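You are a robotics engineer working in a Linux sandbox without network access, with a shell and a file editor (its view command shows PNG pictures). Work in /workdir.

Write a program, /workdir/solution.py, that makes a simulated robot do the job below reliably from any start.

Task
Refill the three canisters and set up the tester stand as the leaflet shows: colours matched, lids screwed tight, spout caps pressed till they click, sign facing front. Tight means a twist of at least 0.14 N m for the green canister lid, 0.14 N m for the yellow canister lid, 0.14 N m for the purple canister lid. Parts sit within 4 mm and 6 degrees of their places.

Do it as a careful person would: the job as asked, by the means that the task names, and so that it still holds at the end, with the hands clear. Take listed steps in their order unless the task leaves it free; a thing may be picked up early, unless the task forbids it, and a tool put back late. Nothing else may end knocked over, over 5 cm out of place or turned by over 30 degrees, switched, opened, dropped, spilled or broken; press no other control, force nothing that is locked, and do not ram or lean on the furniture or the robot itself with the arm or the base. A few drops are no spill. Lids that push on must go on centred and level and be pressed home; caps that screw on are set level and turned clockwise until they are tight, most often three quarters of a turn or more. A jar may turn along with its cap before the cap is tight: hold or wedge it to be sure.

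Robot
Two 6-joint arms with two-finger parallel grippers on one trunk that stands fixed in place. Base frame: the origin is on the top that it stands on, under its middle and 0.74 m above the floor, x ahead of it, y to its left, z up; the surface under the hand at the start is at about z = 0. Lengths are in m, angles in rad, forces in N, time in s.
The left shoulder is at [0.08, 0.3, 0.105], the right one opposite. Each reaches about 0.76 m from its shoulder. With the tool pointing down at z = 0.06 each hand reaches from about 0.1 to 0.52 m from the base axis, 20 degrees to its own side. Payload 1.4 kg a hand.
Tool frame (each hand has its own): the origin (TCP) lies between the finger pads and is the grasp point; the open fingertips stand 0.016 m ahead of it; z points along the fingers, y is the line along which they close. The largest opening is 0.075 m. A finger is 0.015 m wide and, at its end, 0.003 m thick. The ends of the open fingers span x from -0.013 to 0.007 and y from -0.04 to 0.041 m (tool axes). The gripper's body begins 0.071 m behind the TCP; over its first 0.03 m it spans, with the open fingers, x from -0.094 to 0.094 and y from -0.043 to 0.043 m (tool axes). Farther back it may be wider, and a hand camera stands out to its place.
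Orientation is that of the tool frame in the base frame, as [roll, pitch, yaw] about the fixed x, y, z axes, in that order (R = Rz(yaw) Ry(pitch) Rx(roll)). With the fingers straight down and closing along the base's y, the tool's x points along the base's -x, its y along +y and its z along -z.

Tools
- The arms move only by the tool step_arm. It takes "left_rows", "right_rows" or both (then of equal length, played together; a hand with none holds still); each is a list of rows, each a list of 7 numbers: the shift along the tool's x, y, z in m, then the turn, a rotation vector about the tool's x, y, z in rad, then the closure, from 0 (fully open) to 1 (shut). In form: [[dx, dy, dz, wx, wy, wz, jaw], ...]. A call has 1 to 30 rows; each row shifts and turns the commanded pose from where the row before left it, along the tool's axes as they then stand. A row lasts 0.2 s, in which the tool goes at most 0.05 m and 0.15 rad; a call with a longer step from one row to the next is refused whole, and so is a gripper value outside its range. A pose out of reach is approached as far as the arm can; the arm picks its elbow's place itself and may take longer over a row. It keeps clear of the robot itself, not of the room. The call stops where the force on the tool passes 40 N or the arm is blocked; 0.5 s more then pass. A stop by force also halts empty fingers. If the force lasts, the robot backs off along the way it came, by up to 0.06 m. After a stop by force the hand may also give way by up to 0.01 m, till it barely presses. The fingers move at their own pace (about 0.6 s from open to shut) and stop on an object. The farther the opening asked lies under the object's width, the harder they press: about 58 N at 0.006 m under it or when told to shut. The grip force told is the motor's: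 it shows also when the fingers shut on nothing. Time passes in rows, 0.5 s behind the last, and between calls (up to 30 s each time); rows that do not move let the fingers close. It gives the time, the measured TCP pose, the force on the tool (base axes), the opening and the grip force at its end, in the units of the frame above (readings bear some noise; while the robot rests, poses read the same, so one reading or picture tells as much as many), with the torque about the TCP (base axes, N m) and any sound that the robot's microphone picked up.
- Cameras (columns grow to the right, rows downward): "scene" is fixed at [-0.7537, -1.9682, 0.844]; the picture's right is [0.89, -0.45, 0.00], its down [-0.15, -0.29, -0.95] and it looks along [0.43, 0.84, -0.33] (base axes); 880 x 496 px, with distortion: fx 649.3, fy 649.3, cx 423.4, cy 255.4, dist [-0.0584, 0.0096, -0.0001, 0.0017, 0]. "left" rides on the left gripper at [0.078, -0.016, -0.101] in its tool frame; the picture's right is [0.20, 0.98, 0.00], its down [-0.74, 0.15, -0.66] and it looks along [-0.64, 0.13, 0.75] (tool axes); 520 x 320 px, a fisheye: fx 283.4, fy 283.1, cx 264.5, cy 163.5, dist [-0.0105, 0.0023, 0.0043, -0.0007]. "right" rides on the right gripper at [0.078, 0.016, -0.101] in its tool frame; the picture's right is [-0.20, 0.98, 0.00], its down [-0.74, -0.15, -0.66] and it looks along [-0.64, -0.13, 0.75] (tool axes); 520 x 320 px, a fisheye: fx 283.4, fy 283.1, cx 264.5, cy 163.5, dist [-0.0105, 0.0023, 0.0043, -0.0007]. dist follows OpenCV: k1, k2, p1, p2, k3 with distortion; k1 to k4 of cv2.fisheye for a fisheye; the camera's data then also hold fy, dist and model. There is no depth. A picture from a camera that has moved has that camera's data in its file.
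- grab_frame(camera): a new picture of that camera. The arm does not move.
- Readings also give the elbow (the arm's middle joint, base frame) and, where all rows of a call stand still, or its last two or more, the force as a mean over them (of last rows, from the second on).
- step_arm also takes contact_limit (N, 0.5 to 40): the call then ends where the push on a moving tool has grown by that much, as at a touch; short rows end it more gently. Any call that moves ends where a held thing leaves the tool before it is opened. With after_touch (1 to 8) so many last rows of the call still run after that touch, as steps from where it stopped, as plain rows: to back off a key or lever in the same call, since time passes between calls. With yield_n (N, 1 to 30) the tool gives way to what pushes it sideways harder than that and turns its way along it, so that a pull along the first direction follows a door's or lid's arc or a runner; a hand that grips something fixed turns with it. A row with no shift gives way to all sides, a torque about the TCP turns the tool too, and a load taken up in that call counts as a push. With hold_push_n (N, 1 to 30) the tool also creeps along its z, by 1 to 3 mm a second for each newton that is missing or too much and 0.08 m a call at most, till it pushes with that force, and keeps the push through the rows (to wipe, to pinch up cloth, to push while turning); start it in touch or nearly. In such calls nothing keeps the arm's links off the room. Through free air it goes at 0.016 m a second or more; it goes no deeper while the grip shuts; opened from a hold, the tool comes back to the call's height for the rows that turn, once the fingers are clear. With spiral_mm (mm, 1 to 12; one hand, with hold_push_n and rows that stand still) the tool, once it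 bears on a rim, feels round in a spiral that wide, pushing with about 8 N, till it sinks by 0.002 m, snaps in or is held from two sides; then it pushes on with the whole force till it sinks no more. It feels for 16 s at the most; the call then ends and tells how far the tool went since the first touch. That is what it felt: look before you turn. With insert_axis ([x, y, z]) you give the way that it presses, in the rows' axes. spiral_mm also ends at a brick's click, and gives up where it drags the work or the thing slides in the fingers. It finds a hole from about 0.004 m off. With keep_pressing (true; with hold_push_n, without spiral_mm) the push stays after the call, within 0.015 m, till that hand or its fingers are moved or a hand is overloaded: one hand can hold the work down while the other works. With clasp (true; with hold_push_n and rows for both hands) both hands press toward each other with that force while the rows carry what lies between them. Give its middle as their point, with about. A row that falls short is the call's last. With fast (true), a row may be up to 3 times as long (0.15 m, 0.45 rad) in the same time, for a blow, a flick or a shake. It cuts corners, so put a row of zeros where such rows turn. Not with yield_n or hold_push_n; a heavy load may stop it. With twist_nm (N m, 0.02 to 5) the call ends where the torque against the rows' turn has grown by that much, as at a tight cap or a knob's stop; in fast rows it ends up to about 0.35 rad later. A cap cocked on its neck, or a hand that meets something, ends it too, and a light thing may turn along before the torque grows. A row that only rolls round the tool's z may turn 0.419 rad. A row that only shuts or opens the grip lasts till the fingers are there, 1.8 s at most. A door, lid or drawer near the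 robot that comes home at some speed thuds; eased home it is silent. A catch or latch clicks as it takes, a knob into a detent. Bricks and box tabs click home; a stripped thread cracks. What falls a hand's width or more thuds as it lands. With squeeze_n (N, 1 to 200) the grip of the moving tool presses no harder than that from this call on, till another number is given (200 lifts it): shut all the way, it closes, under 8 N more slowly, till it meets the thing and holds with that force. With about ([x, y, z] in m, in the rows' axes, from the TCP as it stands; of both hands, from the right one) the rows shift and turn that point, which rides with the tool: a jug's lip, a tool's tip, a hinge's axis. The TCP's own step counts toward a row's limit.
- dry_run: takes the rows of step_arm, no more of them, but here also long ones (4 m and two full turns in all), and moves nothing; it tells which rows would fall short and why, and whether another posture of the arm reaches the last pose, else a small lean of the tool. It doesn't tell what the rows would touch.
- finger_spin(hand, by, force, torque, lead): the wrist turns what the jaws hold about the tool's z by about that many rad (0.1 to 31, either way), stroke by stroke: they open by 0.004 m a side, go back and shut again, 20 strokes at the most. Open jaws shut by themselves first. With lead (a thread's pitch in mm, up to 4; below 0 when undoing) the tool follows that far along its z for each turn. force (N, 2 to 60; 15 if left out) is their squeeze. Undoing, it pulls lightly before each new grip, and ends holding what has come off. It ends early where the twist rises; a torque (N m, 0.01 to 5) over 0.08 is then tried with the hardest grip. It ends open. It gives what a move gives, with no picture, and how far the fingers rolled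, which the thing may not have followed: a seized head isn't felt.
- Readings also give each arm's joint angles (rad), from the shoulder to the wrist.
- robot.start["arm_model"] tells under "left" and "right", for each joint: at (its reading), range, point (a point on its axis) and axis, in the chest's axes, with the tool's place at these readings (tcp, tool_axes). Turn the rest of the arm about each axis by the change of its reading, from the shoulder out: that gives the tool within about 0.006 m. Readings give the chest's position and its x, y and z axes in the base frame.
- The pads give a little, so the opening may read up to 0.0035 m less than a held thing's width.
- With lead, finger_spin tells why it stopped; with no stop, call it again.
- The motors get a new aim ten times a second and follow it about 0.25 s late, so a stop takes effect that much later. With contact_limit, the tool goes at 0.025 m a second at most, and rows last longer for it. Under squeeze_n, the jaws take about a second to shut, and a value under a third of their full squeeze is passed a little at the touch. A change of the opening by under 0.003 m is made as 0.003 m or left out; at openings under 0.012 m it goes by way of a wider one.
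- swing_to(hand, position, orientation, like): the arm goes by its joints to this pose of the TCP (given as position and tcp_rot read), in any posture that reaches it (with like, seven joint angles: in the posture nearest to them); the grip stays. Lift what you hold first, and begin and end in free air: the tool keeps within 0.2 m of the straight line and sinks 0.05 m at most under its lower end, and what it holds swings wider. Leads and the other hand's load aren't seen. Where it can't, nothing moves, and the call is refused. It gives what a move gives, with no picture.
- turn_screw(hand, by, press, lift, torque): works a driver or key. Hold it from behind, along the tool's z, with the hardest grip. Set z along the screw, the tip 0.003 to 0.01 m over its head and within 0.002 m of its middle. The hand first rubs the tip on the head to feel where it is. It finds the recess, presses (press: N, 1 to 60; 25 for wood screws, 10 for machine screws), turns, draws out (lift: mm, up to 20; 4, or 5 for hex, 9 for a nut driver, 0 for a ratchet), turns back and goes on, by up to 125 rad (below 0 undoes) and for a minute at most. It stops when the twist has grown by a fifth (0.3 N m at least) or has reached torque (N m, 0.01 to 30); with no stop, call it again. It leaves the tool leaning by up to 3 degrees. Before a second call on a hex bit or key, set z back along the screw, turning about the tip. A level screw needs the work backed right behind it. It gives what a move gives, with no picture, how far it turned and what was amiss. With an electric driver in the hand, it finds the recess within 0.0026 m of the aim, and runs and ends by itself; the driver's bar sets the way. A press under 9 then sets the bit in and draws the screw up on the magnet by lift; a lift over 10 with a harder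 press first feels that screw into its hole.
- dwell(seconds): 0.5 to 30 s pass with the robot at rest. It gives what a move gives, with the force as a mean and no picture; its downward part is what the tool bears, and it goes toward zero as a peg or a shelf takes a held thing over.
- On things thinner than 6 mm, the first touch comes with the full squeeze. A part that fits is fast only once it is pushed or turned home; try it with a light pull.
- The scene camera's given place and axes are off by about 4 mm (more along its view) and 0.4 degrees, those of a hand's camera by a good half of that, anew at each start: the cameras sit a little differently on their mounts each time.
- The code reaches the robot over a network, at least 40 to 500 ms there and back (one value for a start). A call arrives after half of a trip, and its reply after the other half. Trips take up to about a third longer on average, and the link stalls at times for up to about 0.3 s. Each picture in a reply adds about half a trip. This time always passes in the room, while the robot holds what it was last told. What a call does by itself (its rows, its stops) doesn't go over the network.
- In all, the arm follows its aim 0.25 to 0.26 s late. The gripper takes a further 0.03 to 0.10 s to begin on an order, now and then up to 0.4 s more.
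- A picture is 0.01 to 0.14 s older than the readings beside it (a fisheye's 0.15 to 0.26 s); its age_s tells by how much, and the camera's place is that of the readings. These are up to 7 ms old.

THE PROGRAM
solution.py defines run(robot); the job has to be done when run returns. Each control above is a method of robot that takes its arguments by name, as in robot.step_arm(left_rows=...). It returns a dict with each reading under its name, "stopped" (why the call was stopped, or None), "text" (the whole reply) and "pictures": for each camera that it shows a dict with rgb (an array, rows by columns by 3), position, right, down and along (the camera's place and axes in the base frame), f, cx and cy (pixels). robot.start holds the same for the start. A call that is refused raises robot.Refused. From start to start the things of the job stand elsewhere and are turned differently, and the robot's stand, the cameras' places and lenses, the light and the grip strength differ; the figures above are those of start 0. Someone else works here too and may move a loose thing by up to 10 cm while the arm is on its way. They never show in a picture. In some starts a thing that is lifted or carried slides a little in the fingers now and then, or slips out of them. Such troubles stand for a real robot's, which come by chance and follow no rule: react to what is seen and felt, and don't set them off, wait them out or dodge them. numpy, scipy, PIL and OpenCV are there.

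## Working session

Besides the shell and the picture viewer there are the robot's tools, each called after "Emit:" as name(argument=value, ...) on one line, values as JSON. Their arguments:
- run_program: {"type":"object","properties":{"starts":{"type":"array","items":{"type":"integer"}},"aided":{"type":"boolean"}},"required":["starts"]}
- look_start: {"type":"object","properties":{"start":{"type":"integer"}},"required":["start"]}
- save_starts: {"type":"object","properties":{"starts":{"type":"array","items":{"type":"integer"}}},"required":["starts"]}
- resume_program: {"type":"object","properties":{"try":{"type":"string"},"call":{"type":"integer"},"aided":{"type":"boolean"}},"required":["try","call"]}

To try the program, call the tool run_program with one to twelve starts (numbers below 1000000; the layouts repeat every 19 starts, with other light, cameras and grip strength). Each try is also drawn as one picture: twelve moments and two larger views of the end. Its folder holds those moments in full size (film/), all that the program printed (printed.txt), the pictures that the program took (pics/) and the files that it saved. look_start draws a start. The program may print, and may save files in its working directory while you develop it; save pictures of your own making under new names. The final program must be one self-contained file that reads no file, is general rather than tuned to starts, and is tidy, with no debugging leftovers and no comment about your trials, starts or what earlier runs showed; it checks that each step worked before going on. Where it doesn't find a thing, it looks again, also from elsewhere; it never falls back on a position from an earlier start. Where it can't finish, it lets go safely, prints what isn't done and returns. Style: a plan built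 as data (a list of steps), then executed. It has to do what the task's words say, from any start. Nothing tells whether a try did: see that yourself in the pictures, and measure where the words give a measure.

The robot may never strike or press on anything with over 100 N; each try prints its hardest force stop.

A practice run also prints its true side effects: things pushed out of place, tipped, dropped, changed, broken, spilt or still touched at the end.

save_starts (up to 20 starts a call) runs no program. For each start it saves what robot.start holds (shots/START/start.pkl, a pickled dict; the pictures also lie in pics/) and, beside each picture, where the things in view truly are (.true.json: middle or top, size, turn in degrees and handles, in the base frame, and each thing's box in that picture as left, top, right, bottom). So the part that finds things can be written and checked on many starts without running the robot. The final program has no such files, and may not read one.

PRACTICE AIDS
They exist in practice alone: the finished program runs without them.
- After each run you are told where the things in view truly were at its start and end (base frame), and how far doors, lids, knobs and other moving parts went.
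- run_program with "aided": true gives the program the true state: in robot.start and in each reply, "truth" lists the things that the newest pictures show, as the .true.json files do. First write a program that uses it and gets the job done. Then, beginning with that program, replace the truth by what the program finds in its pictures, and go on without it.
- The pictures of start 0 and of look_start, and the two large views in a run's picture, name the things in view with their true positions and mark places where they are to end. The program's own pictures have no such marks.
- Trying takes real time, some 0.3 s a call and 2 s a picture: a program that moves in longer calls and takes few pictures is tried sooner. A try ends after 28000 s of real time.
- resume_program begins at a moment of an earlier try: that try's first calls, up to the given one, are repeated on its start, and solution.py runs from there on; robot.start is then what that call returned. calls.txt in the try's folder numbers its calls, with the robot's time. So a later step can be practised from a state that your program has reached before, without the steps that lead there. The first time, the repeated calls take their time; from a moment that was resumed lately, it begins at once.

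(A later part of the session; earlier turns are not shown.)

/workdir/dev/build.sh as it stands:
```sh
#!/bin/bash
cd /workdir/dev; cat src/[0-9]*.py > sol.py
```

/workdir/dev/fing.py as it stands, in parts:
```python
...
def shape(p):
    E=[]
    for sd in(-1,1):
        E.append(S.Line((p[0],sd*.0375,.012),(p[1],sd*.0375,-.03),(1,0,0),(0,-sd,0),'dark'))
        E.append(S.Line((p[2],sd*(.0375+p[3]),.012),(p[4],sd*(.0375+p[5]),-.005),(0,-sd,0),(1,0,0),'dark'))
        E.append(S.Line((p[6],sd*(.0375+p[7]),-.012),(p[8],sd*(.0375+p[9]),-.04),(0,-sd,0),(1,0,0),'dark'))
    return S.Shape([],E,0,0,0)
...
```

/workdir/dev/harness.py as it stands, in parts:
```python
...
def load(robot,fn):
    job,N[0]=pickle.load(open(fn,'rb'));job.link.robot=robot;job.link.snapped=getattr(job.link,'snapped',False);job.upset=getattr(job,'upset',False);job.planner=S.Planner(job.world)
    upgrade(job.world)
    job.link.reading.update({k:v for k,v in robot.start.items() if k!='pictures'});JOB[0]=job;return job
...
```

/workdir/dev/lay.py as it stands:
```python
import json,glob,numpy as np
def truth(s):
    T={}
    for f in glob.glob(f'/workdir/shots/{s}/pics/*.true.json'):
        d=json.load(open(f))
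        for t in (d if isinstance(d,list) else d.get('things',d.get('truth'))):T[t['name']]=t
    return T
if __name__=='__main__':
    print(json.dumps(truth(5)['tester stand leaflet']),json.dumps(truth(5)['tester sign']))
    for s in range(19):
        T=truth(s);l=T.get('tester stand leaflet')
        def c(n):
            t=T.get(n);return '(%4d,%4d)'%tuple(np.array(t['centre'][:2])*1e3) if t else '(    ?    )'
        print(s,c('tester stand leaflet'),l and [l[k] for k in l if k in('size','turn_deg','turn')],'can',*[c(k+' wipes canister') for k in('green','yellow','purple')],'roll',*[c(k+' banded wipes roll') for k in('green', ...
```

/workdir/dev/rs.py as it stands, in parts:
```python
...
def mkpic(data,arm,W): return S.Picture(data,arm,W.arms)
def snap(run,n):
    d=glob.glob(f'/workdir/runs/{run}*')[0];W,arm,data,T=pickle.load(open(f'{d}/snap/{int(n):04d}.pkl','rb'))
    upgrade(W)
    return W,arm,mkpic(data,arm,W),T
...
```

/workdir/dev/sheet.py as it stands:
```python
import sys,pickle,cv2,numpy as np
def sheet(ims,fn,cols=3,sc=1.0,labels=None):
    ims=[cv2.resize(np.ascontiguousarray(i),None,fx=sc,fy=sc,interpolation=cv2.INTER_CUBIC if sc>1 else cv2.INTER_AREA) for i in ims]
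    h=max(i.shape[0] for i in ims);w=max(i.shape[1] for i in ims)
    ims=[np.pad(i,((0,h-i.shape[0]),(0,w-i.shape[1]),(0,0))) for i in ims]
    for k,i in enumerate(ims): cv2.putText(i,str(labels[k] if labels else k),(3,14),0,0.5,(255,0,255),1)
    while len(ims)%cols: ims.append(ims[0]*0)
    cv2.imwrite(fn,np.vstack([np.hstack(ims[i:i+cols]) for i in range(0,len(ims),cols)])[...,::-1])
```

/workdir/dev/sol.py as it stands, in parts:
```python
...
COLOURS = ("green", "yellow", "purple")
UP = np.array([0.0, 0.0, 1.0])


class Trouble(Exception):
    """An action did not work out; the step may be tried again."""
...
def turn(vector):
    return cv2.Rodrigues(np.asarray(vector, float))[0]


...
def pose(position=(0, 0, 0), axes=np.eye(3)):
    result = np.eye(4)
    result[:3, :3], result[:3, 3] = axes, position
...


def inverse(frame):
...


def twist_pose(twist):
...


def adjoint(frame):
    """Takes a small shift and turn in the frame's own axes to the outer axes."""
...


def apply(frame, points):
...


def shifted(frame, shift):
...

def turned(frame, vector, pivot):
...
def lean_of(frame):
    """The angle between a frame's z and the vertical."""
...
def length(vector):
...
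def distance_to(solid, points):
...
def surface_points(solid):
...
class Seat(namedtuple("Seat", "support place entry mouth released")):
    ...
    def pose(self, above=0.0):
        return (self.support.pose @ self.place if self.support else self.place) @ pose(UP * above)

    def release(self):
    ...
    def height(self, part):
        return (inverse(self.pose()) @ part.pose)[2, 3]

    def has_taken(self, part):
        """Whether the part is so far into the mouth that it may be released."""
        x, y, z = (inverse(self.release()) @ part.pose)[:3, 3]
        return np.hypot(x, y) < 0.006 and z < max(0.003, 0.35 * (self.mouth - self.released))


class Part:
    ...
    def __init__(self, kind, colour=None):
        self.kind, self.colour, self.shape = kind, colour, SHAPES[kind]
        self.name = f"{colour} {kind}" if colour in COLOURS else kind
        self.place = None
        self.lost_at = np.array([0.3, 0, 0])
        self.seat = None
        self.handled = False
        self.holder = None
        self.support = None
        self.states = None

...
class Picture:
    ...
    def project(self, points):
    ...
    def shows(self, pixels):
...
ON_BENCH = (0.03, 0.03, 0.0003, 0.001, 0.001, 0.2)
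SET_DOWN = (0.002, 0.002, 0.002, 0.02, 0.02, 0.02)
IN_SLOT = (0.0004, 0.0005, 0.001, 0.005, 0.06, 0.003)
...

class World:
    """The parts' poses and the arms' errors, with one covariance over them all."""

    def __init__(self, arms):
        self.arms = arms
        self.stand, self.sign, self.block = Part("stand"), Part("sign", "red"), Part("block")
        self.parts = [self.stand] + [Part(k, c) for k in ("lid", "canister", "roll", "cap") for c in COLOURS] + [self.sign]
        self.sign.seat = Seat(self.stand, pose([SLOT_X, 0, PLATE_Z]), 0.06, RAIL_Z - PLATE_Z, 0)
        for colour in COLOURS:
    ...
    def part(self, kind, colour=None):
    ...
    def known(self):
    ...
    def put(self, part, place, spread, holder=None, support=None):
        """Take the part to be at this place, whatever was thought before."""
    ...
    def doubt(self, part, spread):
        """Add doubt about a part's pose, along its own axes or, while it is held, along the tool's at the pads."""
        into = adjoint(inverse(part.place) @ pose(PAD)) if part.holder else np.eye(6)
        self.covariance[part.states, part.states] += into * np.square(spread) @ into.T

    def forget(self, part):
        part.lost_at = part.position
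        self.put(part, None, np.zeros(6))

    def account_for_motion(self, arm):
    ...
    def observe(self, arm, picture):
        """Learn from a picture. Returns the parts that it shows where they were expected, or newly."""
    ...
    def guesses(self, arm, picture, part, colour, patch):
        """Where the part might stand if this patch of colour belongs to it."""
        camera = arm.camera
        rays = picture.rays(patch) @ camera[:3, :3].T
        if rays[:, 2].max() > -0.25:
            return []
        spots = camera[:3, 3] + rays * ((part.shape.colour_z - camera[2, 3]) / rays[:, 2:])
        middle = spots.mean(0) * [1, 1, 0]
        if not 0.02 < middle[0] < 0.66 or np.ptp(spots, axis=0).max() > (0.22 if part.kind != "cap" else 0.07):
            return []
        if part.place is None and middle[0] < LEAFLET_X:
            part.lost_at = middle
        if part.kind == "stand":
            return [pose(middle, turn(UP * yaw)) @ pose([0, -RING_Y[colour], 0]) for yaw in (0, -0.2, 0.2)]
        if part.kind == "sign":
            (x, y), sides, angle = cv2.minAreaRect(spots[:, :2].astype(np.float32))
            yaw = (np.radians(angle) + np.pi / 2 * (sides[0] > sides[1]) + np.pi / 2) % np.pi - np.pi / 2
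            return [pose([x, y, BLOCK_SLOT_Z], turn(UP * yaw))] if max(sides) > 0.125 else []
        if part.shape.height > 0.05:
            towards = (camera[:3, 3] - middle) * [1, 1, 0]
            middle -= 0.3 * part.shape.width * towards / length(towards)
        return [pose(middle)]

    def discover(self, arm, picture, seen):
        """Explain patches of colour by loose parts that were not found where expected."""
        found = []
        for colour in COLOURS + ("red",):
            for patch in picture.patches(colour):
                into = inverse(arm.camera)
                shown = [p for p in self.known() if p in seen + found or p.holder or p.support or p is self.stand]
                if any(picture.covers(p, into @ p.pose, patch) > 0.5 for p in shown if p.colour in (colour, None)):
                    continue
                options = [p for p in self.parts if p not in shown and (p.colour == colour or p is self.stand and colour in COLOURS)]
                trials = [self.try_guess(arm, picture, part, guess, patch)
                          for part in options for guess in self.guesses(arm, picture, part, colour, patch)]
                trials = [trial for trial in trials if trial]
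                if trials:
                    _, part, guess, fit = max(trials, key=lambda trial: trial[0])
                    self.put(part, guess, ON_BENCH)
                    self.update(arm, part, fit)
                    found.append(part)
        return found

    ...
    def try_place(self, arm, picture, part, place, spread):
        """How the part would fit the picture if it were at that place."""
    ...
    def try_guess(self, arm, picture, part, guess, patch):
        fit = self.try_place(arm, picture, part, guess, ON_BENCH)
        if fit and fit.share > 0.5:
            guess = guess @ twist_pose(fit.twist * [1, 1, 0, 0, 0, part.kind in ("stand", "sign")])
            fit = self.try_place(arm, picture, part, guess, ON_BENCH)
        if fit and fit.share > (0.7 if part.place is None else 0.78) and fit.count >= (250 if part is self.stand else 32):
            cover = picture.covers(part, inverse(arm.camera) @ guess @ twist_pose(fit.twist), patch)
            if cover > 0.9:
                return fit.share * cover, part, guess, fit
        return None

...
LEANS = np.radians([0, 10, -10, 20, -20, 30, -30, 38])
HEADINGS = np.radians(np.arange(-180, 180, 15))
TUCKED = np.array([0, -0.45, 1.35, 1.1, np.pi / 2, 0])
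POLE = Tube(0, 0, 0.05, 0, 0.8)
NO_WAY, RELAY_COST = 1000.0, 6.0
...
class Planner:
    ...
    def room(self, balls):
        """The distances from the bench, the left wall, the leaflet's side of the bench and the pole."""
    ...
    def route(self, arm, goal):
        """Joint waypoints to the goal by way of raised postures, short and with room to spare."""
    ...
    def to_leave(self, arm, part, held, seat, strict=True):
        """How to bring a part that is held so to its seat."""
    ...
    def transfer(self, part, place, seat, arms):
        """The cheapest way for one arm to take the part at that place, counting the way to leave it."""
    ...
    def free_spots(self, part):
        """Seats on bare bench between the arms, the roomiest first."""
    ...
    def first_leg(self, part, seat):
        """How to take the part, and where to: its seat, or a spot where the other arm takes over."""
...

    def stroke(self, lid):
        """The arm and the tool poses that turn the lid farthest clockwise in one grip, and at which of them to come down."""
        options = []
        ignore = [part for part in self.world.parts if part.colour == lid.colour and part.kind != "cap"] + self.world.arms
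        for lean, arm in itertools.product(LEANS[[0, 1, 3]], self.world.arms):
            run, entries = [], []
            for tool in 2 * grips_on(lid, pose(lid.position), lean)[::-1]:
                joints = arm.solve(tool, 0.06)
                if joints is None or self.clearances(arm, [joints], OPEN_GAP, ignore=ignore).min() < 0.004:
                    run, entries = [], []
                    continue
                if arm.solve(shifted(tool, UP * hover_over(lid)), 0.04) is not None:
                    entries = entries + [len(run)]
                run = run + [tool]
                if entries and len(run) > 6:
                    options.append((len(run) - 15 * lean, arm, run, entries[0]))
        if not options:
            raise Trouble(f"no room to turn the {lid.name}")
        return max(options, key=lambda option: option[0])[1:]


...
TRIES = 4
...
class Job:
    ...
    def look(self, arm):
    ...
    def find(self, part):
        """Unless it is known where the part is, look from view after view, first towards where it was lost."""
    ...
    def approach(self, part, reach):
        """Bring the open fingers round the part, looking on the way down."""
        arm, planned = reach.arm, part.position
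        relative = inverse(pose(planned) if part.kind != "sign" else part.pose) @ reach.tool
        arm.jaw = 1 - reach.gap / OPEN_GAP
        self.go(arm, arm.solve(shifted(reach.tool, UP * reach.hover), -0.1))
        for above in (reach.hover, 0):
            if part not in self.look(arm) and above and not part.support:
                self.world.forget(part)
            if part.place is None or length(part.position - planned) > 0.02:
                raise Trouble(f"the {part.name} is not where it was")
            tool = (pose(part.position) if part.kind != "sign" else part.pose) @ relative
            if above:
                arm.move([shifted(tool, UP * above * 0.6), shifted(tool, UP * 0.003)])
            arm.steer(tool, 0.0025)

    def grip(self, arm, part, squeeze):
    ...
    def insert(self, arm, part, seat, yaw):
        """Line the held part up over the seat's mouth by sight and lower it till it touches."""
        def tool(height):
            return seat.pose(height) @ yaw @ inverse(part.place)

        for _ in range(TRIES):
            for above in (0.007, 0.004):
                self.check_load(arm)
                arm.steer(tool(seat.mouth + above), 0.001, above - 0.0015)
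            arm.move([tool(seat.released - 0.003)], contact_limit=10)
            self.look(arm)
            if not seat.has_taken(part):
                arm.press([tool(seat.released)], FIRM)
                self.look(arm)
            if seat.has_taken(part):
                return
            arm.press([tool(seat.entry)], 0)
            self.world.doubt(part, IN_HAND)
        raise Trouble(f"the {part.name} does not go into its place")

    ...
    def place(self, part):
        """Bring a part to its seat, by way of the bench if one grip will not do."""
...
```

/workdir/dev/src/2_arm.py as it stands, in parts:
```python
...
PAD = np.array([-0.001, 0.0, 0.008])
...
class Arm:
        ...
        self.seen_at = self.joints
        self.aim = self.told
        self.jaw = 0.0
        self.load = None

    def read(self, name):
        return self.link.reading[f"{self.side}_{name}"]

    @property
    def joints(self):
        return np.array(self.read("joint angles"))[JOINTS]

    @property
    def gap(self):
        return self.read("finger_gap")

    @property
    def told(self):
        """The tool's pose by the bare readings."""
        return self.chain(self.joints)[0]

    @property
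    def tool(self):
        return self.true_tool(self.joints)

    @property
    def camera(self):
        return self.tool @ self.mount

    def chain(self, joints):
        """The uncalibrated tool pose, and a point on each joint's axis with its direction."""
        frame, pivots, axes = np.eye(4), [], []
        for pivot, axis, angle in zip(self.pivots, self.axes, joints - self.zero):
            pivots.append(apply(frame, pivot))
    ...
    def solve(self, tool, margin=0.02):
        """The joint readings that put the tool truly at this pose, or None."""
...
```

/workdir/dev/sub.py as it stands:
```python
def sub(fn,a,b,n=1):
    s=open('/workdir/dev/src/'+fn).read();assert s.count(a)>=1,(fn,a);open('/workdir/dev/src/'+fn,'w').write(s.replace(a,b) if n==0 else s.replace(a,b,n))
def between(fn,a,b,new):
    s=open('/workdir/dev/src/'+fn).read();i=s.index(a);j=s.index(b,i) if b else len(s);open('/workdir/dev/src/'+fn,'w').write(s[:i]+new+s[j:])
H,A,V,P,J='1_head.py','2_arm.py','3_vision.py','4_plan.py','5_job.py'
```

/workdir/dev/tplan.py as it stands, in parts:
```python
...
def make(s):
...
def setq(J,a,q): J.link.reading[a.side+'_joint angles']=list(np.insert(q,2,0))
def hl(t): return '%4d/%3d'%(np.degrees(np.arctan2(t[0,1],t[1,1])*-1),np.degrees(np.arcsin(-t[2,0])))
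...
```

```bash
cd /workdir/dev; cat rs.py; cat dbg.py; python - <<'E'
from dbg import *
L=pickle.load(open('/workdir/runs/038_start31/log.pkl','rb'))
for l in L:
    if 116<l[0]<225:
        for t in l[3].get('truth',[]):
            if 'green banded' in t['name'] and l[1]=='grab_frame': print(l[0],t)
E
```

```text
"""replay snapshots: rs.py RUN n n n"""
from dbg import *
import sys,glob
def mkpic(data,arm,W): return S.Picture(data,arm,W.arms)
def snap(run,n):
    d=glob.glob(f'/workdir/runs/{run}*')[0];W,arm,data,T=pickle.load(open(f'{d}/snap/{int(n):04d}.pkl','rb'))
    upgrade(W)
    return W,arm,mkpic(data,arm,W),T
def verbose():
    tf=S.World.try_fit
    def try_fit(self,arm,pic,part):
        f=tf(self,arm,pic,part)
        if f:print('   ',part.name,part.position.round(3),round(f.share,2),f.count,(f.twist*[1e3,1e3,1e3,57,57,57]).round(1))
        return f
    S.World.try_fit=try_fit
if __name__=='__main__':
    ims=[];verbose()
    for n in sys.argv[2:]:
        W,arm,pic,T=snap(sys.argv[1],n);print(n);seen=W.observe(arm,pic);print([p.name for p in seen]);ims.append(draw(W,arm,pic,seen,1.5 if len(sys.argv)>3 else 3))
    sheet(ims,'../pics/a.png',min(2,len(ims)),1,sys.argv[2:])
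import pickle,cv2,numpy as np,time
import sol as S
from sheet import sheet
np.set_printoptions(precision=4,suppress=True,linewidth=170)
class FakeRobot:
    class Refused(Exception):pass
    def __init__(s,start):s.start=start
def draw(W,arm,pic,seen,sc=1.5):
    im=pic.data['rgb'].copy();e=cv2.morphologyEx(pic.blocked.astype(np.uint8),cv2.MORPH_GRADIENT,np.ones((2,2)))>0;im[e]=(255,255,0)
    im=cv2.resize(im,None,fx=sc,fy=sc,interpolation=cv2.INTER_CUBIC)
    for p in W.parts:
        if p.place is None or p.holder not in(None,arm):continue
        v=S.inverse(arm.camera)@p.pose;o=pic.outline(p,v,W.in_the_way(arm,p,v))
        if not len(o.pixels):continue
        d,ok=pic.find_edges(o,2)
        for u,k,e in zip(o.pixels,ok,d):cv2.circle(im,tuple(np.round((u+.5)*sc-.5).astype(int).tolist()),1,((0,255,255) if p in seen else (0,0,255)) if k and abs(e)<.8 else (255,0,0),-1)
    return im
def tname(p): return {'canister':f'{p.colour} wipes canister','roll':f'{p.colour} banded wipes roll','lid':f'{p.colour} canister lid','cap':f'{p.colour} spout cap','sign':'tester sign'}.get(p.kind)

def upgrade(W):
    fresh=S.World(W.arms)
    for p,q in zip(W.parts,fresh.parts):
        p.shape=S.SHAPES[p.kind];p.seat=q.seat and q.seat._replace(support=W.parts[fresh.parts.index(q.seat.support)])
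        for k,v in q.__dict__.items():p.__dict__.setdefault(k,v)
121 {'name': 'green banded wipes roll', 'centre': [0.436, -0.07, 0.022], 'size': [0.044, 0.044, 0.101], 'yaw': 96.0, 'tilt': 90, 'foot_top_z': [-0.004, 0.048]}
124 {'name': 'green banded wipes roll', 'centre': [0.436, -0.07, 0.022], 'size': [0.044, 0.044, 0.101], 'yaw': 96.0, 'tilt': 90, 'foot_top_z': [-0.004, 0.048]}
126 {'name': 'green banded wipes roll', 'centre': [0.436, -0.07, 0.022], 'size': [0.044, 0.044, 0.101], 'yaw': 96.0, 'tilt': 90, 'foot_top_z': [-0.004, 0.048]}
128 {'name': 'green banded wipes roll', 'centre': [0.436, -0.07, 0.022], 'size': [0.044, 0.044, 0.101], 'yaw': 96.0, 'tilt': 90, 'foot_top_z': [-0.004, 0.048]}
130 {'name': 'green banded wipes roll', 'centre': [0.436, -0.07, 0.022], 'size': [0.044, 0.044, 0.101], 'yaw': 96.0, 'tilt': 90, 'foot_top_z': [-0.004, 0.048]}
133 {'name': 'green banded wipes roll', 'centre': [0.436, -0.07, 0.022], 'size': [0.044, 0.044, 0.101], 'yaw': 96.0, 'tilt': 90, 'foot_top_z': [-0.004, 0.048]}
136 {'name': 'green banded wipes roll', 'centre': [0.436, -0.07, 0.022], 'size': [0.044, 0.044, 0.101], 'yaw': 96.0, 'tilt': 90, 'foot_top_z': [-0.004, 0.048]}
138 {'name': 'green banded wipes roll', 'centre': [0.436, -0.07, 0.022], 'size': [0.044, 0.044, 0.101], 'yaw': 96.0, 'tilt': 90, 'foot_top_z': [-0.004, 0.048]}
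140 {'name': 'green banded wipes roll', 'centre': [0.436, -0.07, 0.022], 'size': [0.044, 0.044, 0.101], 'yaw': 96.0, 'tilt': 90, 'foot_top_z': [-0.004, 0.048]}
143 {'name': 'green banded wipes roll', 'centre': [0.436, -0.07, 0.022], 'size': [0.044, 0.044, 0.101], 'yaw': 96.0, 'tilt': 90, 'foot_top_z': [-0.004, 0.048]}
146 {'name': 'green banded wipes roll', 'centre': [0.436, -0.07, 0.022], 'size': [0.044, 0.044, 0.101], 'yaw': 96.0, 'tilt': 90, 'foot_top_z': [-0.004, 0.048]}
148 {'name': 'green banded wipes roll', 'centre': [0.436, -0.07, 0.022], 'size': [0.044, 0.044, 0.101], 'yaw': 96.0, 'tilt': 90, 'foot_top_z': [-0.004, 0.048]}
151 {'name': 'green banded wipes roll', 'centre': [0.436, -0.07, 0.022], 'size': [0.044, 0.044, 0.101], 'yaw': 96.0, 'tilt': 90, 'foot_top_z': [-0.004, 0.048]}
154 {'name': 'green banded wipes roll', 'centre': [0.436, -0.07, 0.022], 'size': [0.044, 0.044, 0.101], 'yaw': 96.0, 'tilt': 90, 'foot_top_z': [-0.004, 0.048]}
157 {'name': 'green banded wipes roll', 'centre': [0.436, -0.07, 0.022], 'size': [0.044, 0.044, 0.101], 'yaw': 96.0, 'tilt': 90, 'foot_top_z': [-0.004, 0.048]}
160 {'name': 'green banded wipes roll', 'centre': [0.436, -0.07, 0.022], 'size': [0.044, 0.044, 0.101], 'yaw': 96.0, 'tilt': 90, 'foot_top_z': [-0.004, 0.048]}
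163 {'name': 'green banded wipes roll', 'centre': [0.436, -0.07, 0.022], 'size': [0.044, 0.044, 0.101], 'yaw': 96.0, 'tilt': 90, 'foot_top_z': [-0.004, 0.048]}
166 {'name': 'green banded wipes roll', 'centre': [0.436, -0.07, 0.022], 'size': [0.044, 0.044, 0.101], 'yaw': 96.0, 'tilt': 90, 'foot_top_z': [-0.004, 0.048]}
168 {'name': 'green banded wipes roll', 'centre': [0.436, -0.07, 0.022], 'size': [0.044, 0.044, 0.101], 'yaw': 96.0, 'tilt': 90, 'foot_top_z': [-0.004, 0.048]}
170 {'name': 'green banded wipes roll', 'centre': [0.436, -0.07, 0.022], 'size': [0.044, 0.044, 0.101], 'yaw': 96.0, 'tilt': 90, 'foot_top_z': [-0.004, 0.048]}
172 {'name': 'green banded wipes roll', 'centre': [0.436, -0.07, 0.022], 'size': [0.044, 0.044, 0.101], 'yaw': 96.0, 'tilt': 90, 'foot_top_z': [-0.004, 0.048]}
174 {'name': 'green banded wipes roll', 'centre': [0.436, -0.07, 0.022], 'size': [0.044, 0.044, 0.101], 'yaw': 96.0, 'tilt': 90, 'foot_top_z': [-0.004, 0.048]}
176 {'name': 'green banded wipes roll', 'centre': [0.436, -0.07, 0.022], 'size': [0.044, 0.044, 0.101], 'yaw': 96.0, 'tilt': 90, 'foot_top_z': [-0.004, 0.048]}
178 {'name': 'green banded wipes roll', 'centre': [0.436, -0.07, 0.022], 'size': [0.044, 0.044, 0.101], 'yaw': 96.0, 'tilt': 90, 'foot_top_z': [-0.004, 0.048]}
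180 {'name': 'green banded wipes roll', 'centre': [0.436, -0.07, 0.022], 'size': [0.044, 0.044, 0.101], 'yaw': 96.0, 'tilt': 90, 'foot_top_z': [-0.004, 0.048]}
182 {'name': 'green banded wipes roll', 'centre': [0.436, -0.07, 0.022], 'size': [0.044, 0.044, 0.101], 'yaw': 96.0, 'tilt': 90, 'foot_top_z': [-0.004, 0.048]}
184 {'name': 'green banded wipes roll', 'centre': [0.436, -0.07, 0.022], 'size': [0.044, 0.044, 0.101], 'yaw': 96.0, 'tilt': 90, 'foot_top_z': [-0.004, 0.048]}
186 {'name': 'green banded wipes roll', 'centre': [0.436, -0.07, 0.022], 'size': [0.044, 0.044, 0.101], 'yaw': 96.0, 'tilt': 90, 'foot_top_z': [-0.004, 0.048]}
189 {'name': 'green banded wipes roll', 'centre': [0.436, -0.07, 0.022], 'size': [0.044, 0.044, 0.101], 'yaw': 96.0, 'tilt': 90, 'foot_top_z': [-0.004, 0.048]}
191 {'name': 'green banded wipes roll', 'centre': [0.436, -0.07, 0.022], 'size': [0.044, 0.044, 0.101], 'yaw': 96.0, 'tilt': 90, 'foot_top_z': [-0.004, 0.048]}
193 {'name': 'green banded wipes roll', 'centre': [0.436, -0.07, 0.022], 'size': [0.044, 0.044, 0.101], 'yaw': 96.0, 'tilt': 90, 'foot_top_z': [-0.004, 0.048]}
195 {'name': 'green banded wipes roll', 'centre': [0.436, -0.07, 0.022], 'size': [0.044, 0.044, 0.101], 'yaw': 96.0, 'tilt': 90, 'foot_top_z': [-0.004, 0.048]}
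198 {'name': 'green banded wipes roll', 'centre': [0.436, -0.07, 0.022], 'size': [0.044, 0.044, 0.101], 'yaw': 96.0, 'tilt': 90, 'foot_top_z': [-0.004, 0.048]}
200 {'name': 'green banded wipes roll', 'centre': [0.436, -0.07, 0.022], 'size': [0.044, 0.044, 0.101], 'yaw': 96.0, 'tilt': 90, 'foot_top_z': [-0.004, 0.048]}
202 {'name': 'green banded wipes roll', 'centre': [0.436, -0.07, 0.022], 'size': [0.044, 0.044, 0.101], 'yaw': 96.0, 'tilt': 90, 'foot_top_z': [-0.004, 0.048]}
204 {'name': 'green banded wipes roll', 'centre': [0.436, -0.07, 0.022], 'size': [0.044, 0.044, 0.101], 'yaw': 96.0, 'tilt': 90, 'foot_top_z': [-0.004, 0.048]}
206 {'name': 'green banded wipes roll', 'centre': [0.436, -0.07, 0.022], 'size': [0.044, 0.044, 0.101], 'yaw': 96.0, 'tilt': 90, 'foot_top_z': [-0.004, 0.048]}
208 {'name': 'green banded wipes roll', 'centre': [0.436, -0.07, 0.022], 'size': [0.044, 0.044, 0.101], 'yaw': 96.0, 'tilt': 90, 'foot_top_z': [-0.004, 0.048]}
210 {'name': 'green banded wipes roll', 'centre': [0.436, -0.07, 0.022], 'size': [0.044, 0.044, 0.101], 'yaw': 96.0, 'tilt': 90, 'foot_top_z': [-0.004, 0.048]}
212 {'name': 'green banded wipes roll', 'centre': [0.436, -0.07, 0.022], 'size': [0.044, 0.044, 0.101], 'yaw': 96.0, 'tilt': 90, 'foot_top_z': [-0.004, 0.048]}
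214 {'name': 'green banded wipes roll', 'centre': [0.436, -0.07, 0.022], 'size': [0.044, 0.044, 0.101], 'yaw': 96.0, 'tilt': 90, 'foot_top_z': [-0.004, 0.048]}
216 {'name': 'green banded wipes roll', 'centre': [0.436, -0.07, 0.022], 'size': [0.044, 0.044, 0.101], 'yaw': 96.0, 'tilt': 90, 'foot_top_z': [-0.004, 0.048]}
218 {'name': 'green banded wipes roll', 'centre': [0.436, -0.07, 0.022], 'size': [0.044, 0.044, 0.101], 'yaw': 96.0, 'tilt': 90, 'foot_top_z': [-0.004, 0.048]}
220 {'name': 'green banded wipes roll', 'centre': [0.436, -0.07, 0.022], 'size': [0.044, 0.044, 0.101], 'yaw': 96.0, 'tilt': 90, 'foot_top_z': [-0.004, 0.048]}
222 {'name': 'green banded wipes roll', 'centre': [0.436, -0.07, 0.022], 'size': [0.044, 0.044, 0.101], 'yaw': 96.0, 'tilt': 90, 'foot_top_z': [-0.004, 0.048]}
```

```bash
cd /workdir/dev; python - <<'E'
from rs import *
import glob
rows=[]
for f in sorted(glob.glob('/workdir/runs/038_start31/snap/*.pkl')):
    n=int(f[-8:-4])
    if not 118<n<224: continue
    W,arm,data,T=pickle.load(open(f,'rb'))
    c=S.apply(S.inverse(arm.camera),[0.436,-0.07,0.022]);pic=mkpic(data,arm,W);u=pic.project(c)
    if pic.shows(u[None])[0]:
        im=cv2.copyMakeBorder(data['rgb'],60,60,60,60,cv2.BORDER_CONSTANT);x,y=u.astype(int)+60
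        rows.append((n,S.length(c),cv2.resize(im[y-55:y+55,x-55:x+55],None,fx=2.4,fy=2.4,interpolation=cv2.INTER_CUBIC)))
print([(r[0],round(r[1],2)) for r in rows])
sheet([r[2] for r in rows[:15]],'../pics/a.png',5,1,[str(r[0]) for r in rows[:15]])
E
```

```text
[(121, 0.47), (126, 0.48), (128, 0.51), (130, 0.48), (133, 0.52), (136, 0.42), (140, 0.46), (143, 0.52), (146, 0.55), (148, 0.55), (154, 0.55), (157, 0.53), (160, 0.5), (166, 0.45), (168, 0.43), (172, 0.48), (178, 0.61), (182, 0.59), (186, 0.55), (191, 0.5)]
```

View /workdir/pics/a.png

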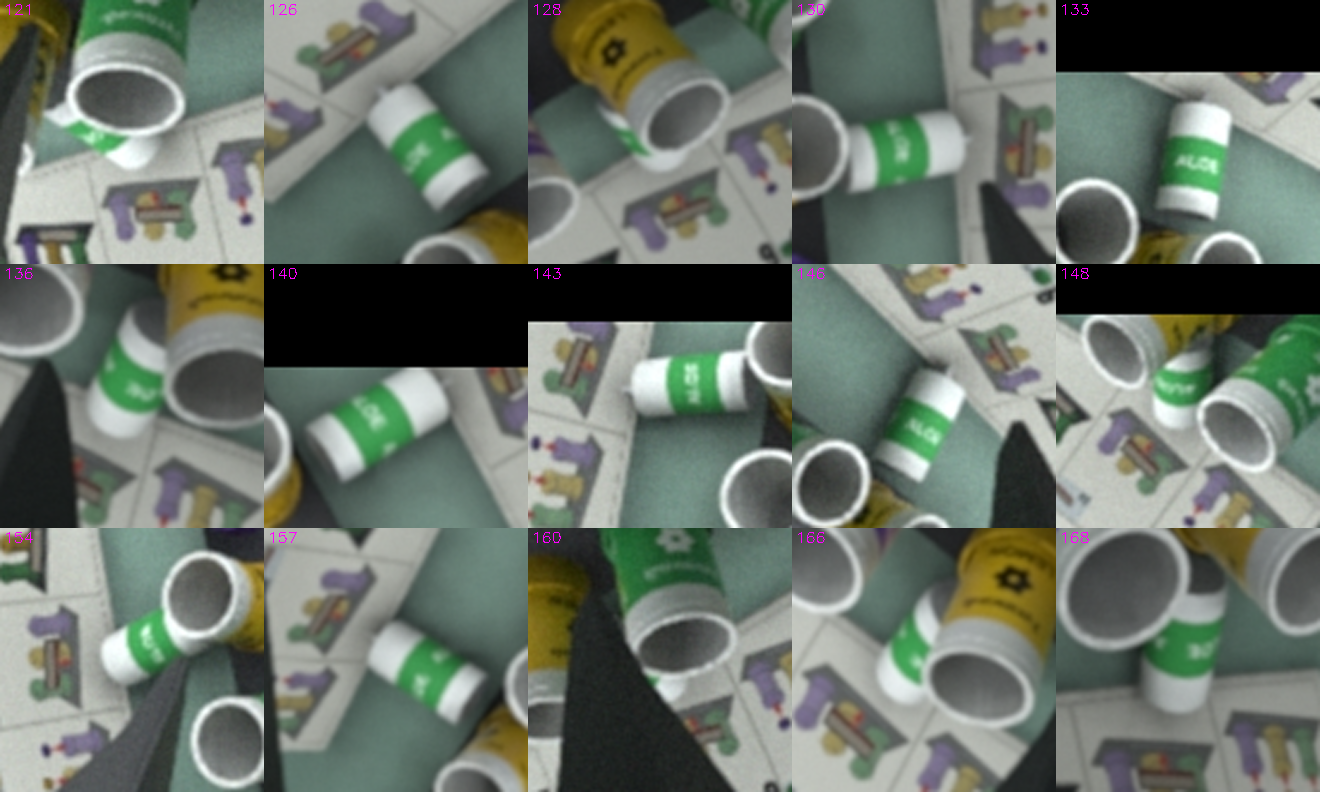

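```bash
cd /workdir/dev; cat > slides.py <<'E'
import sys,glob,re,numpy as np
for p in sys.argv[1:]:
  for f in sorted(glob.glob(f'/workdir/runs/{p}*/trace.txt')):
    step=None;seq=[];out=[]
    def flush():
        if len(seq):
            a=np.array([s[1] for s in seq])
            if np.ptp(a,axis=0).max()>1.6 or a[0,2]<3.5: out.append(f"{step} #{seq[0][0]} "+' '.join(str(s[1][[0,2]]) for s in seq[:6]))
        seq.clear()
    for l in open(f):
        m=re.match(r"== (\w+) \[(.*)\]",l)
        if m: flush();step=m[2]
        if 'grip/set_gap' in l: flush()
        m=re.match(r"#(\d+) look.*held\[([^]]*)\]",l)
        if m: seq.append((m[1],np.array(m[2].split(),float)))
        if 'REFIT' in l and 'shift' in l: out.append(l.strip())
        if 'slipped' in l and '!!' in l or ('left the tool' in l and '!!' in l): out.append(f'{step} '+l[:60].strip())
    flush()
    print(f.split('/')[-2]);[print('    ',o) for o in out]
E
python slides.py 025 026 038
```

```text
025_start11
     'yellow roll' #141 [-3.4  3.2] [-3.4  3. ] [-3.3  2.9] [-3.3  2.9]
025_start18
     'purple canister' #106 [-0.2  1.9] [-0.1  1.8] [-0.1  1.8] [-0.2  2. ] [-0.3  2.3] [-0.4  2.4]
025_start2
025_start3
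025_start4
025_start6
025_start7
025_start8
     'yellow canister' #81 [-1.6  3.1] [-1.8  3.6] [-1.8  3.7] [-1.8  3.7]
026_start19
026_start21
     'sign' #527 [-3.   3.9] [-2.9  3.7] [-2.6  3.9] [-2.4  3.7] [-2.3  3.6] [-2.1  3.4]
026_start23
026_start26
026_start27
     'sign' #550 [-2.5  6.7] [-2.5  6.6] [-2.5  9.1] [-2.5  9. ] [-2.5  8.8] [-2.5  8.7]
026_start30
     'purple canister' !! TROUBLE the left arm was stopped in row 1 (left hand): th
     'yellow roll' #155 [-3.6  2.5] [-3.4  2.6] [-3.3  2.6] [-3.3  2.6]
     'purple roll' !! TROUBLE the right arm was stopped in row 2 (right hand):
     'sign' #566 [-1.6  9. ] [-1.6  9. ] [-0.9 13.3] [-0.9 13.2] [-1. 13.]
038_start29
038_start31
     'yellow canister' #67 [-4.5  3.1] [-4.6  3.4] [-4.6  3.4] [-4.6  3.4]
     'green roll' !! TROUBLE the right arm was stopped in row 14 (right hand):
038_start32
038_start33
038_start34
     'green roll' !! TROUBLE the left arm was stopped in row 2 (left hand): th
     'green roll' !! TROUBLE the left arm was stopped in row 2 (left hand): th
038_start35
038_start36
     'purple lid' !! TROUBLE the purple lid has slipped
     'purple cap' !! TROUBLE the purple cap has slipped
038_start37
```

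```bash
cd /workdir/dev; cp -r src src_v38; cat > e3.py <<'E'
from sub import *
sub(H,'''        return (self.support.pose @ self.place if self.support else self.place) @ pose(UP * above)
''','''        return self.support.pose @ self.place @ pose(UP * above) if self.support else shifted(self.place, UP * above)
''')
sub(H,'''        return (inverse(self.pose()) @ part.pose)[2, 3]
''','''        return (part.pose - self.pose())[2, 3]
''')
sub(H,"x, y, z = (inverse(self.release()) @ part.pose)[:3, 3]","x, y, z = (part.pose - self.release())[:3, 3]")
sub(H,'''        self.handled = False
''','''        self.handled = False
        self.missed = False
''')
sub(H,'''    @property
    def position(self):
        return self.pose[:3, 3]
''','''    @property
    def position(self):
        return self.pose[:3, 3]

    @property
    def fallen(self):
        return lean_of(self.pose) > 0.8

    @property
    def frame(self):
        """The pose, but without its turn if that makes no difference to a grip."""
        return self.pose if self.kind == "sign" or self.fallen else pose(self.position)

    def lying(self, spot, heading):
        """The pose of a canister or roll on its side at this spot of the bench."""
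        axes = turn(UP * heading) @ turn([0, np.pi / 2, 0])
        return pose(spot + UP * self.shape.width / 2, axes) @ pose(-UP * self.shape.colour_z)
''')
sub(H,'''UP = np.array([0.0, 0.0, 1.0])
''','''UP = np.array([0.0, 0.0, 1.0])
HEADINGS = np.radians(np.arange(-180, 180, 15))
''')
sub(P,'''HEADINGS = np.radians(np.arange(-180, 180, 15))
''','')
sub(V,'''SET_DOWN = (''','''ON_SIDE = (0.03, 0.03, 0.002, 0.04, 0.04, 0.2)
SET_DOWN = (''')
sub(V,'''        """Add doubt about a part's pose, along its own axes or, while it is held, along the tool's at the pads."""
        into = adjoint(inverse(part.place) @ pose(PAD)) if part.holder else np.eye(6)
        self.covariance[part.states, part.states] += into * np.square(spread) @ into.T

    def forget(self, part):
        part.lost_at = part.position
        self.put(part, None, np.zeros(6))
''','''        """Add doubt about a part's pose, along the base's axes or, while it is held, along the tool's at the pads."""
        into = adjoint(inverse(part.place) @ pose(PAD if part.holder else part.position))
        self.covariance[part.states, part.states] += into * np.square(spread) @ into.T

    def forget(self, part):
        part.lost_at, part.missed = part.position, True
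        part.place = part.holder = part.support = None
''')
sub(V,'''        if part.shape.height > 0.05:
            towards = (camera[:3, 3] - middle) * [1, 1, 0]
            middle -= 0.3 * part.shape.width * towards / length(towards)
        return [pose(middle)]
''','''        if part.kind in ("lid", "cap"):
            return [pose(middle)]
        towards = (camera[:3, 3] - middle) * [1, 1, 0]
        middle = middle - 0.3 * part.shape.width * towards / length(towards)
        may_lie = part.missed and part.place is None
        return [pose(middle)] + [part.lying(middle, heading) for heading in HEADINGS[::2] if may_lie]
''')
sub(V,'''                    self.put(part, guess, ON_BENCH)
''','''                    self.put(part, guess, resting_spread(guess))
''')
sub(V,'''        fit = self.try_place(arm, picture, part, guess, ON_BENCH)
        if fit and fit.share > 0.5:
            guess = guess @ twist_pose(fit.twist * [1, 1, 0, 0, 0, part.kind in ("stand", "sign")])
            fit = self.try_place(arm, picture, part, guess, ON_BENCH)
''','''        fit = self.try_place(arm, picture, part, guess, resting_spread(guess))
        if fit and fit.share > 0.5:
            shift, swing = fit.twist.reshape(2, 3) @ guess[:3, :3].T
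            guess = shifted(turned(guess, swing * UP, guess[:3, 3]), shift * [1, 1, 0])
            fit = self.try_place(arm, picture, part, guess, resting_spread(guess))
''')
sub(V,'''class World:''','''def resting_spread(place):
    return ON_SIDE if lean_of(place) > 1 else ON_BENCH


class World:''')
sub(P,'''    if part.kind == "sign":
        headings = np.arctan2(place[1, 1], place[0, 1]) + np.array([0, np.pi])
''','''    if part.kind == "sign" or lean_of(place) > 1:
        x, y, _ = place[:3, 1 if part.kind == "sign" else 2]
        headings = np.arctan2(y, x) + np.array([0, np.pi])
''')
sub(P,'''    def stroke(''','''    def to_right(self, part):
        """How to take a fallen part, and where to: upright, or laid where there is room to lean the hand for that."""
        arms, spots = self.world.arms, self.free_spots(part)
        laid = [spot._replace(place=part.lying(spot.place[:3, 3], heading)) for spot in spots for heading in HEADINGS[::3]]
        for seat in spots + laid:
            if lean_of(seat.place) < 1 or self.transfer(part, seat.pose(), spots[0], arms).cost < RELAY_COST:
                reach = self.transfer(part, part.pose, seat, arms)
                if reach.cost < 2 * RELAY_COST:
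                    return reach, seat
        raise Trouble(f"no way to stand the {part.name} up")

    def stroke(''')
sub(J,'''        relative = inverse(pose(planned) if part.kind != "sign" else part.pose) @ reach.tool
''','''        relative = inverse(part.frame) @ reach.tool
''')
sub(J,'''            tool = (pose(part.position) if part.kind != "sign" else part.pose) @ relative
''','''            tool = part.frame @ relative
''')
sub(J,'''        for _ in range(TRIES):
            self.find(part)
            if part.support:
                return
            seat = part.seat
            if not part.holder:
                reach, seat = self.planner.first_leg(part, seat)
''','''        for _ in range(2 * TRIES):
            self.find(part)
            if part.support:
                return
            seat = part.seat
            if not part.holder:
                reach, seat = self.planner.to_right(part) if part.fallen else self.planner.first_leg(part, seat)
''')
E
python e3.py && ./build.sh; cat > t6.py <<'E'
from rs import *
import glob
for f in sorted(glob.glob('/workdir/runs/038_start31/snap/*.pkl')):
    n=int(f[-8:-4])
    if not 118<n<224: continue
    W,arm,pic,T=snap('038_start31',n);p=W.part('roll','green');p.missed=True
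    c=S.apply(S.inverse(arm.camera),[0.436,-0.07,0.022]);vis=pic.shows(pic.project(c)[None])[0]
    t=time.time();seen=W.observe(arm,pic)
    if vis or p in seen: print(n,vis,round(time.time()-t,1),(S.apply(p.pose,S.UP*.05).round(3),p.pose[:3,2].round(2)) if p in seen else None)
E
python t6.py
```

```text
121 True 0.2 None
126 True 0.4 (array([ 0.423, -0.077,  0.02 ]), array([ 0.99,  0.1 , -0.03]))
128 True 0.1 None
130 True 0.5 (array([ 0.423, -0.078,  0.021]), array([ 1.  ,  0.09, -0.02]))
133 True 0.5 (array([ 0.423, -0.079,  0.021]), array([ 1.  ,  0.08, -0.02]))
136 True 0.6 (array([ 0.424, -0.078,  0.021]), array([ 1.  ,  0.09, -0.02]))
138 False 0.4 (array([ 0.422, -0.079,  0.022]), array([1.  , 0.09, 0.  ]))
140 True 0.5 (array([ 0.424, -0.078,  0.021]), array([ 1.  ,  0.09, -0.02]))
143 True 0.5 (array([ 0.423, -0.079,  0.02 ]), array([ 1.  ,  0.08, -0.02]))
146 True 0.4 (array([ 0.423, -0.079,  0.021]), array([ 1.  ,  0.06, -0.03]))
148 True 0.4 (array([ 0.423, -0.078,  0.022]), array([1.  , 0.06, 0.  ]))
154 True 0.4 (array([ 0.423, -0.079,  0.021]), array([ 1.  ,  0.07, -0.02]))
157 True 0.9 (array([ 0.423, -0.076,  0.02 ]), array([ 0.99,  0.11, -0.02]))
160 True 0.1 None
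166 True 0.5 (array([ 0.423, -0.078,  0.021]), array([ 0.99,  0.1 , -0.01]))
168 True 0.5 (array([ 0.424, -0.078,  0.021]), array([ 1.  ,  0.1 , -0.02]))
172 True 0.1 None
178 True 0.3 (array([ 0.423, -0.079,  0.02 ]), array([ 1.  ,  0.06, -0.03]))
182 True 0.5 (array([ 0.423, -0.078,  0.022]), array([ 0.99,  0.13, -0.  ]))
186 True 0.5 (array([ 0.423, -0.077,  0.02 ]), array([ 0.99,  0.12, -0.03]))
191 True 0.5 (array([ 0.421, -0.078,  0.022]), array([1.  , 0.08, 0.  ]))
```

```bash
cd /workdir/dev; cat > t7.py <<'E'
from tplan import *
rng=np.random.default_rng(int(sys.argv[1]))
def plan(J,p):
    P=J.planner;out=[];t0=time.time()
    try:
        for _ in range(6):
            if p.support: break
            for a in J.arms:setq(J,a,S.TUCKED+[-.1,0,0,0,0,0])
            r,seat=P.to_right(p) if p.fallen else P.first_leg(p,p.seat);a=r.arm;held=S.inverse(r.tool)@p.pose
            l=P.to_leave(a,p,held,seat);q=a.solve(S.shifted(r.tool,S.UP*r.hover));n1=len(P.route(a,q));setq(J,a,q)
            p.place,p.holder,a.load=held,a,p
            q=a.solve(S.shifted(l.tool,S.UP*l.hover));n2=len(P.route(a,q))
            p.place,p.holder,a.load,p.support=l.tool@held,None,None,seat.support
            out.append(f"{a.side[0]} {hl(r.tool)}>{hl(l.tool)} c{r.cost:.1f} "+('seat' if seat.support else 'LAID' if p.fallen else 'up'))
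    except S.Trouble as e: out.append('FAIL '+str(e))
    return ' | '.join(out)+f' t{time.time()-t0:.0f}'
for k in range(int(sys.argv[2])):
    s=int(rng.integers(19));J=make(s);W=J.world;kind=('roll','canister')[k%2];c=S.COLOURS[rng.integers(3)];p=W.part(kind,c)
    for q in W.parts:
        if q.kind=='canister' and (kind=='roll' or S.COLOURS.index(q.colour)<S.COLOURS.index(c)): q.place,q.support=q.seat.pose(),q.seat.support
    a,b=p.position,p.seat.pose()[:3,3]*[1,1,0]
    while True:
        spot=a+(b-a)*rng.random()+rng.normal(0,.06,3)*[1,1,0];pl=p.lying(spot,rng.uniform(-3.14,3.14))
        pts=S.apply(pl,np.vstack([S.surface_points(x) for x in p.shape.solids]))
        if min(S.distance_to(x,S.apply(S.inverse(o.pose),pts)).min() for o in W.known() if o is not p for x in o.shape.solids)>0 and min(J.planner.room(np.c_[pts,0*pts[:,0]])[1:])>-0.01 and spot[0]>.05: break
    p.place=pl;print(s,p.name,spot[:2].round(2),pl[:2,2].round(1),plan(J,p),flush=True)
E
(python t7.py 1 16 > /tmp/p1.txt & python t7.py 2 16 > /tmp/p2.txt; wait); cat /tmp/p1.txt /tmp/p2.txt | cut -c1-200
```

```text
8 yellow roll [ 0.31 -0.18] [ 1.  -0.3] r  -16/  0> -45/  0 c0.3 LAID | r  -45/-20>  59/ 70 c1.6 up | l  -75/ 20> -44/ 20 c2.0 seat t5
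18 green canister [0.33 0.34] [ 0.2 -1. ] FAIL no way to stand the green canister up t6
9 yellow roll [0.43 0.03] [-0.2  1. ] l  -80/ 29>  29/-60 c6.2 up | l -105/ 37> -45/ 37 c2.7 seat t3
6 yellow canister [0.34 0.54] [ 1.  -0.2] l  -10/ 20>-135/ 19 c1.3 LAID | FAIL no clear route for the right arm t5
11 green roll [ 0.17 -0.22] [ 0.2 -1. ] r  101/ 20> -60/-70 c7.3 up | l  -75/ 20> -30/ 20 c1.9 seat t2
8 green canister [0.46 0.29] [-0.4 -0.9] l   64/-10>  45/ -9 c3.0 LAID | r   45/ 29> -45/-59 c2.8 up | l  -75/ 10> -30/  9 c0.4 seat t4
10 yellow roll [ 0.43 -0.01] [0.7 0.7] FAIL no way to stand the yellow roll up t7
14 yellow canister [0.42 0.33] [ 0.7 -0.7] FAIL no way to stand the yellow canister up t7
5 yellow roll [ 0.42 -0.03] [0.1 1. ] l  -96/ 38>  45/-52 c5.6 up | r    0/ 20>  44/ 19 c2.5 seat t2
1 yellow canister [0.43 0.08] [-1.   0.2] r  166/-20>  75/ 70 c1.1 up | r   75/ 20>  29/ 20 c0.7 seat t2
6 yellow roll [ 0.31 -0.27] [ 1.  -0.3] FAIL no clear route for the right arm t3
18 purple canister [0.3  0.37] [0.8 0.6] l   35/-10>-180/-10 c6.6 LAID | l -180/-20> -29/ 70 c1.4 up | r   29/ 20>  44/ 20 c0.7 seat t2
0 green roll [ 0.45 -0.22] [0.6 0.8] r   54/ 38>  90/ 36 c4.6 LAID | l   90/-29> -15/ 60 c1.2 up | l  -14/ 20> -45/ 20 c2.0 seat t4
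1 yellow canister [0.5  0.19] [ 0.8 -0.7] l  -41/ 20>-180/ 19 c3.6 LAID | FAIL no clear route for the left arm t5
2 green roll [ 0.23 -0.5 ] [-0.7  0.7] r  -41/ 29> -45/-60 c4.4 up | r   75/ 20>  45/ 19 c1.9 seat t2
2 green canister [0.3  0.02] [-0.9 -0.4] FAIL no clear route for the left arm t2
15 green roll [ 0.19 -0.32] [0.1 1. ] r  -97/-10>  45/-10 c2.0 LAID | FAIL no clear route for the right arm t10
18 green canister [0.25 0.3 ] [-0.8 -0.6] l   35/ 38>-165/-52 c3.0 up | l  -59/ 29> -14/ 29 c0.9 seat t1
5 yellow roll [0.45 0.04] [-0.  1.] FAIL no way to stand the yellow roll up t5
1 yellow canister [0.48 0.17] [-0.8 -0.6] FAIL no clear route for the left arm t3
15 green roll [ 0.19 -0.22] [-0.8  0.5] FAIL no way to stand the green roll up t6
8 purple canister [0.52 0.27] [-0.9 -0.4] FAIL no way to stand the purple canister up t7
15 green roll [ 0.11 -0.16] [ 0. -1.] l  -88/ 20> -90/ 19 c5.9 LAID | r   90/ 38> -30/-51 c1.9 up | l  -29/ 20> -45/ 20 c2.0 seat t6
1 yellow canister [0.44 0.09] [1.  0.3] l   16/ 20>-180/ 19 c4.5 LAID | FAIL no clear route for the left arm t5
11 purple roll [ 0.32 -0.18] [0.9 0.4] r   21/ 10>   0/  9 c4.2 LAID | l    0/-20> -90/ 70 c1.3 up | r   75/ 20>  45/ 20 c1.9 seat t5
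2 purple canister [0.38 0.13] [ 0.1 -1. ] r   97/ 38> -29/-52 c2.4 up | r   75/ 20>   0/ 19 c0.7 seat t1
5 purple roll [ 0.41 -0.23] [-0.3  1. ] r  -72/  0>  89/  0 c0.3 LAID | r   90/ 29> -90/-59 c2.5 up | r    0/ 20>  45/ 19 c1.9 seat t3
12 yellow canister [0.4  0.34] [-1.   0.2] l  -13/ 38>  45/-52 c2.0 up | r   75/ 10>  45/  9 c0.4 seat t3
15 purple roll [ 0.11 -0.08] [-1.  -0.3] r   16/-10>   0/ -9 c1.1 LAID | FAIL no clear route for the right arm t5
18 yellow canister [0.44 0.42] [ 0.7 -0.8] FAIL no way to stand the yellow canister up t5
8 yellow roll [ 0.34 -0.38] [-0.5  0.9] r  121/-29>  75/ 60 c1.3 up | l  -75/ 20> -45/ 20 c2.0 seat t1
10 yellow canister [0.45 0.1 ] [-0.8 -0.6] FAIL no way to stand the yellow canister up t8
```

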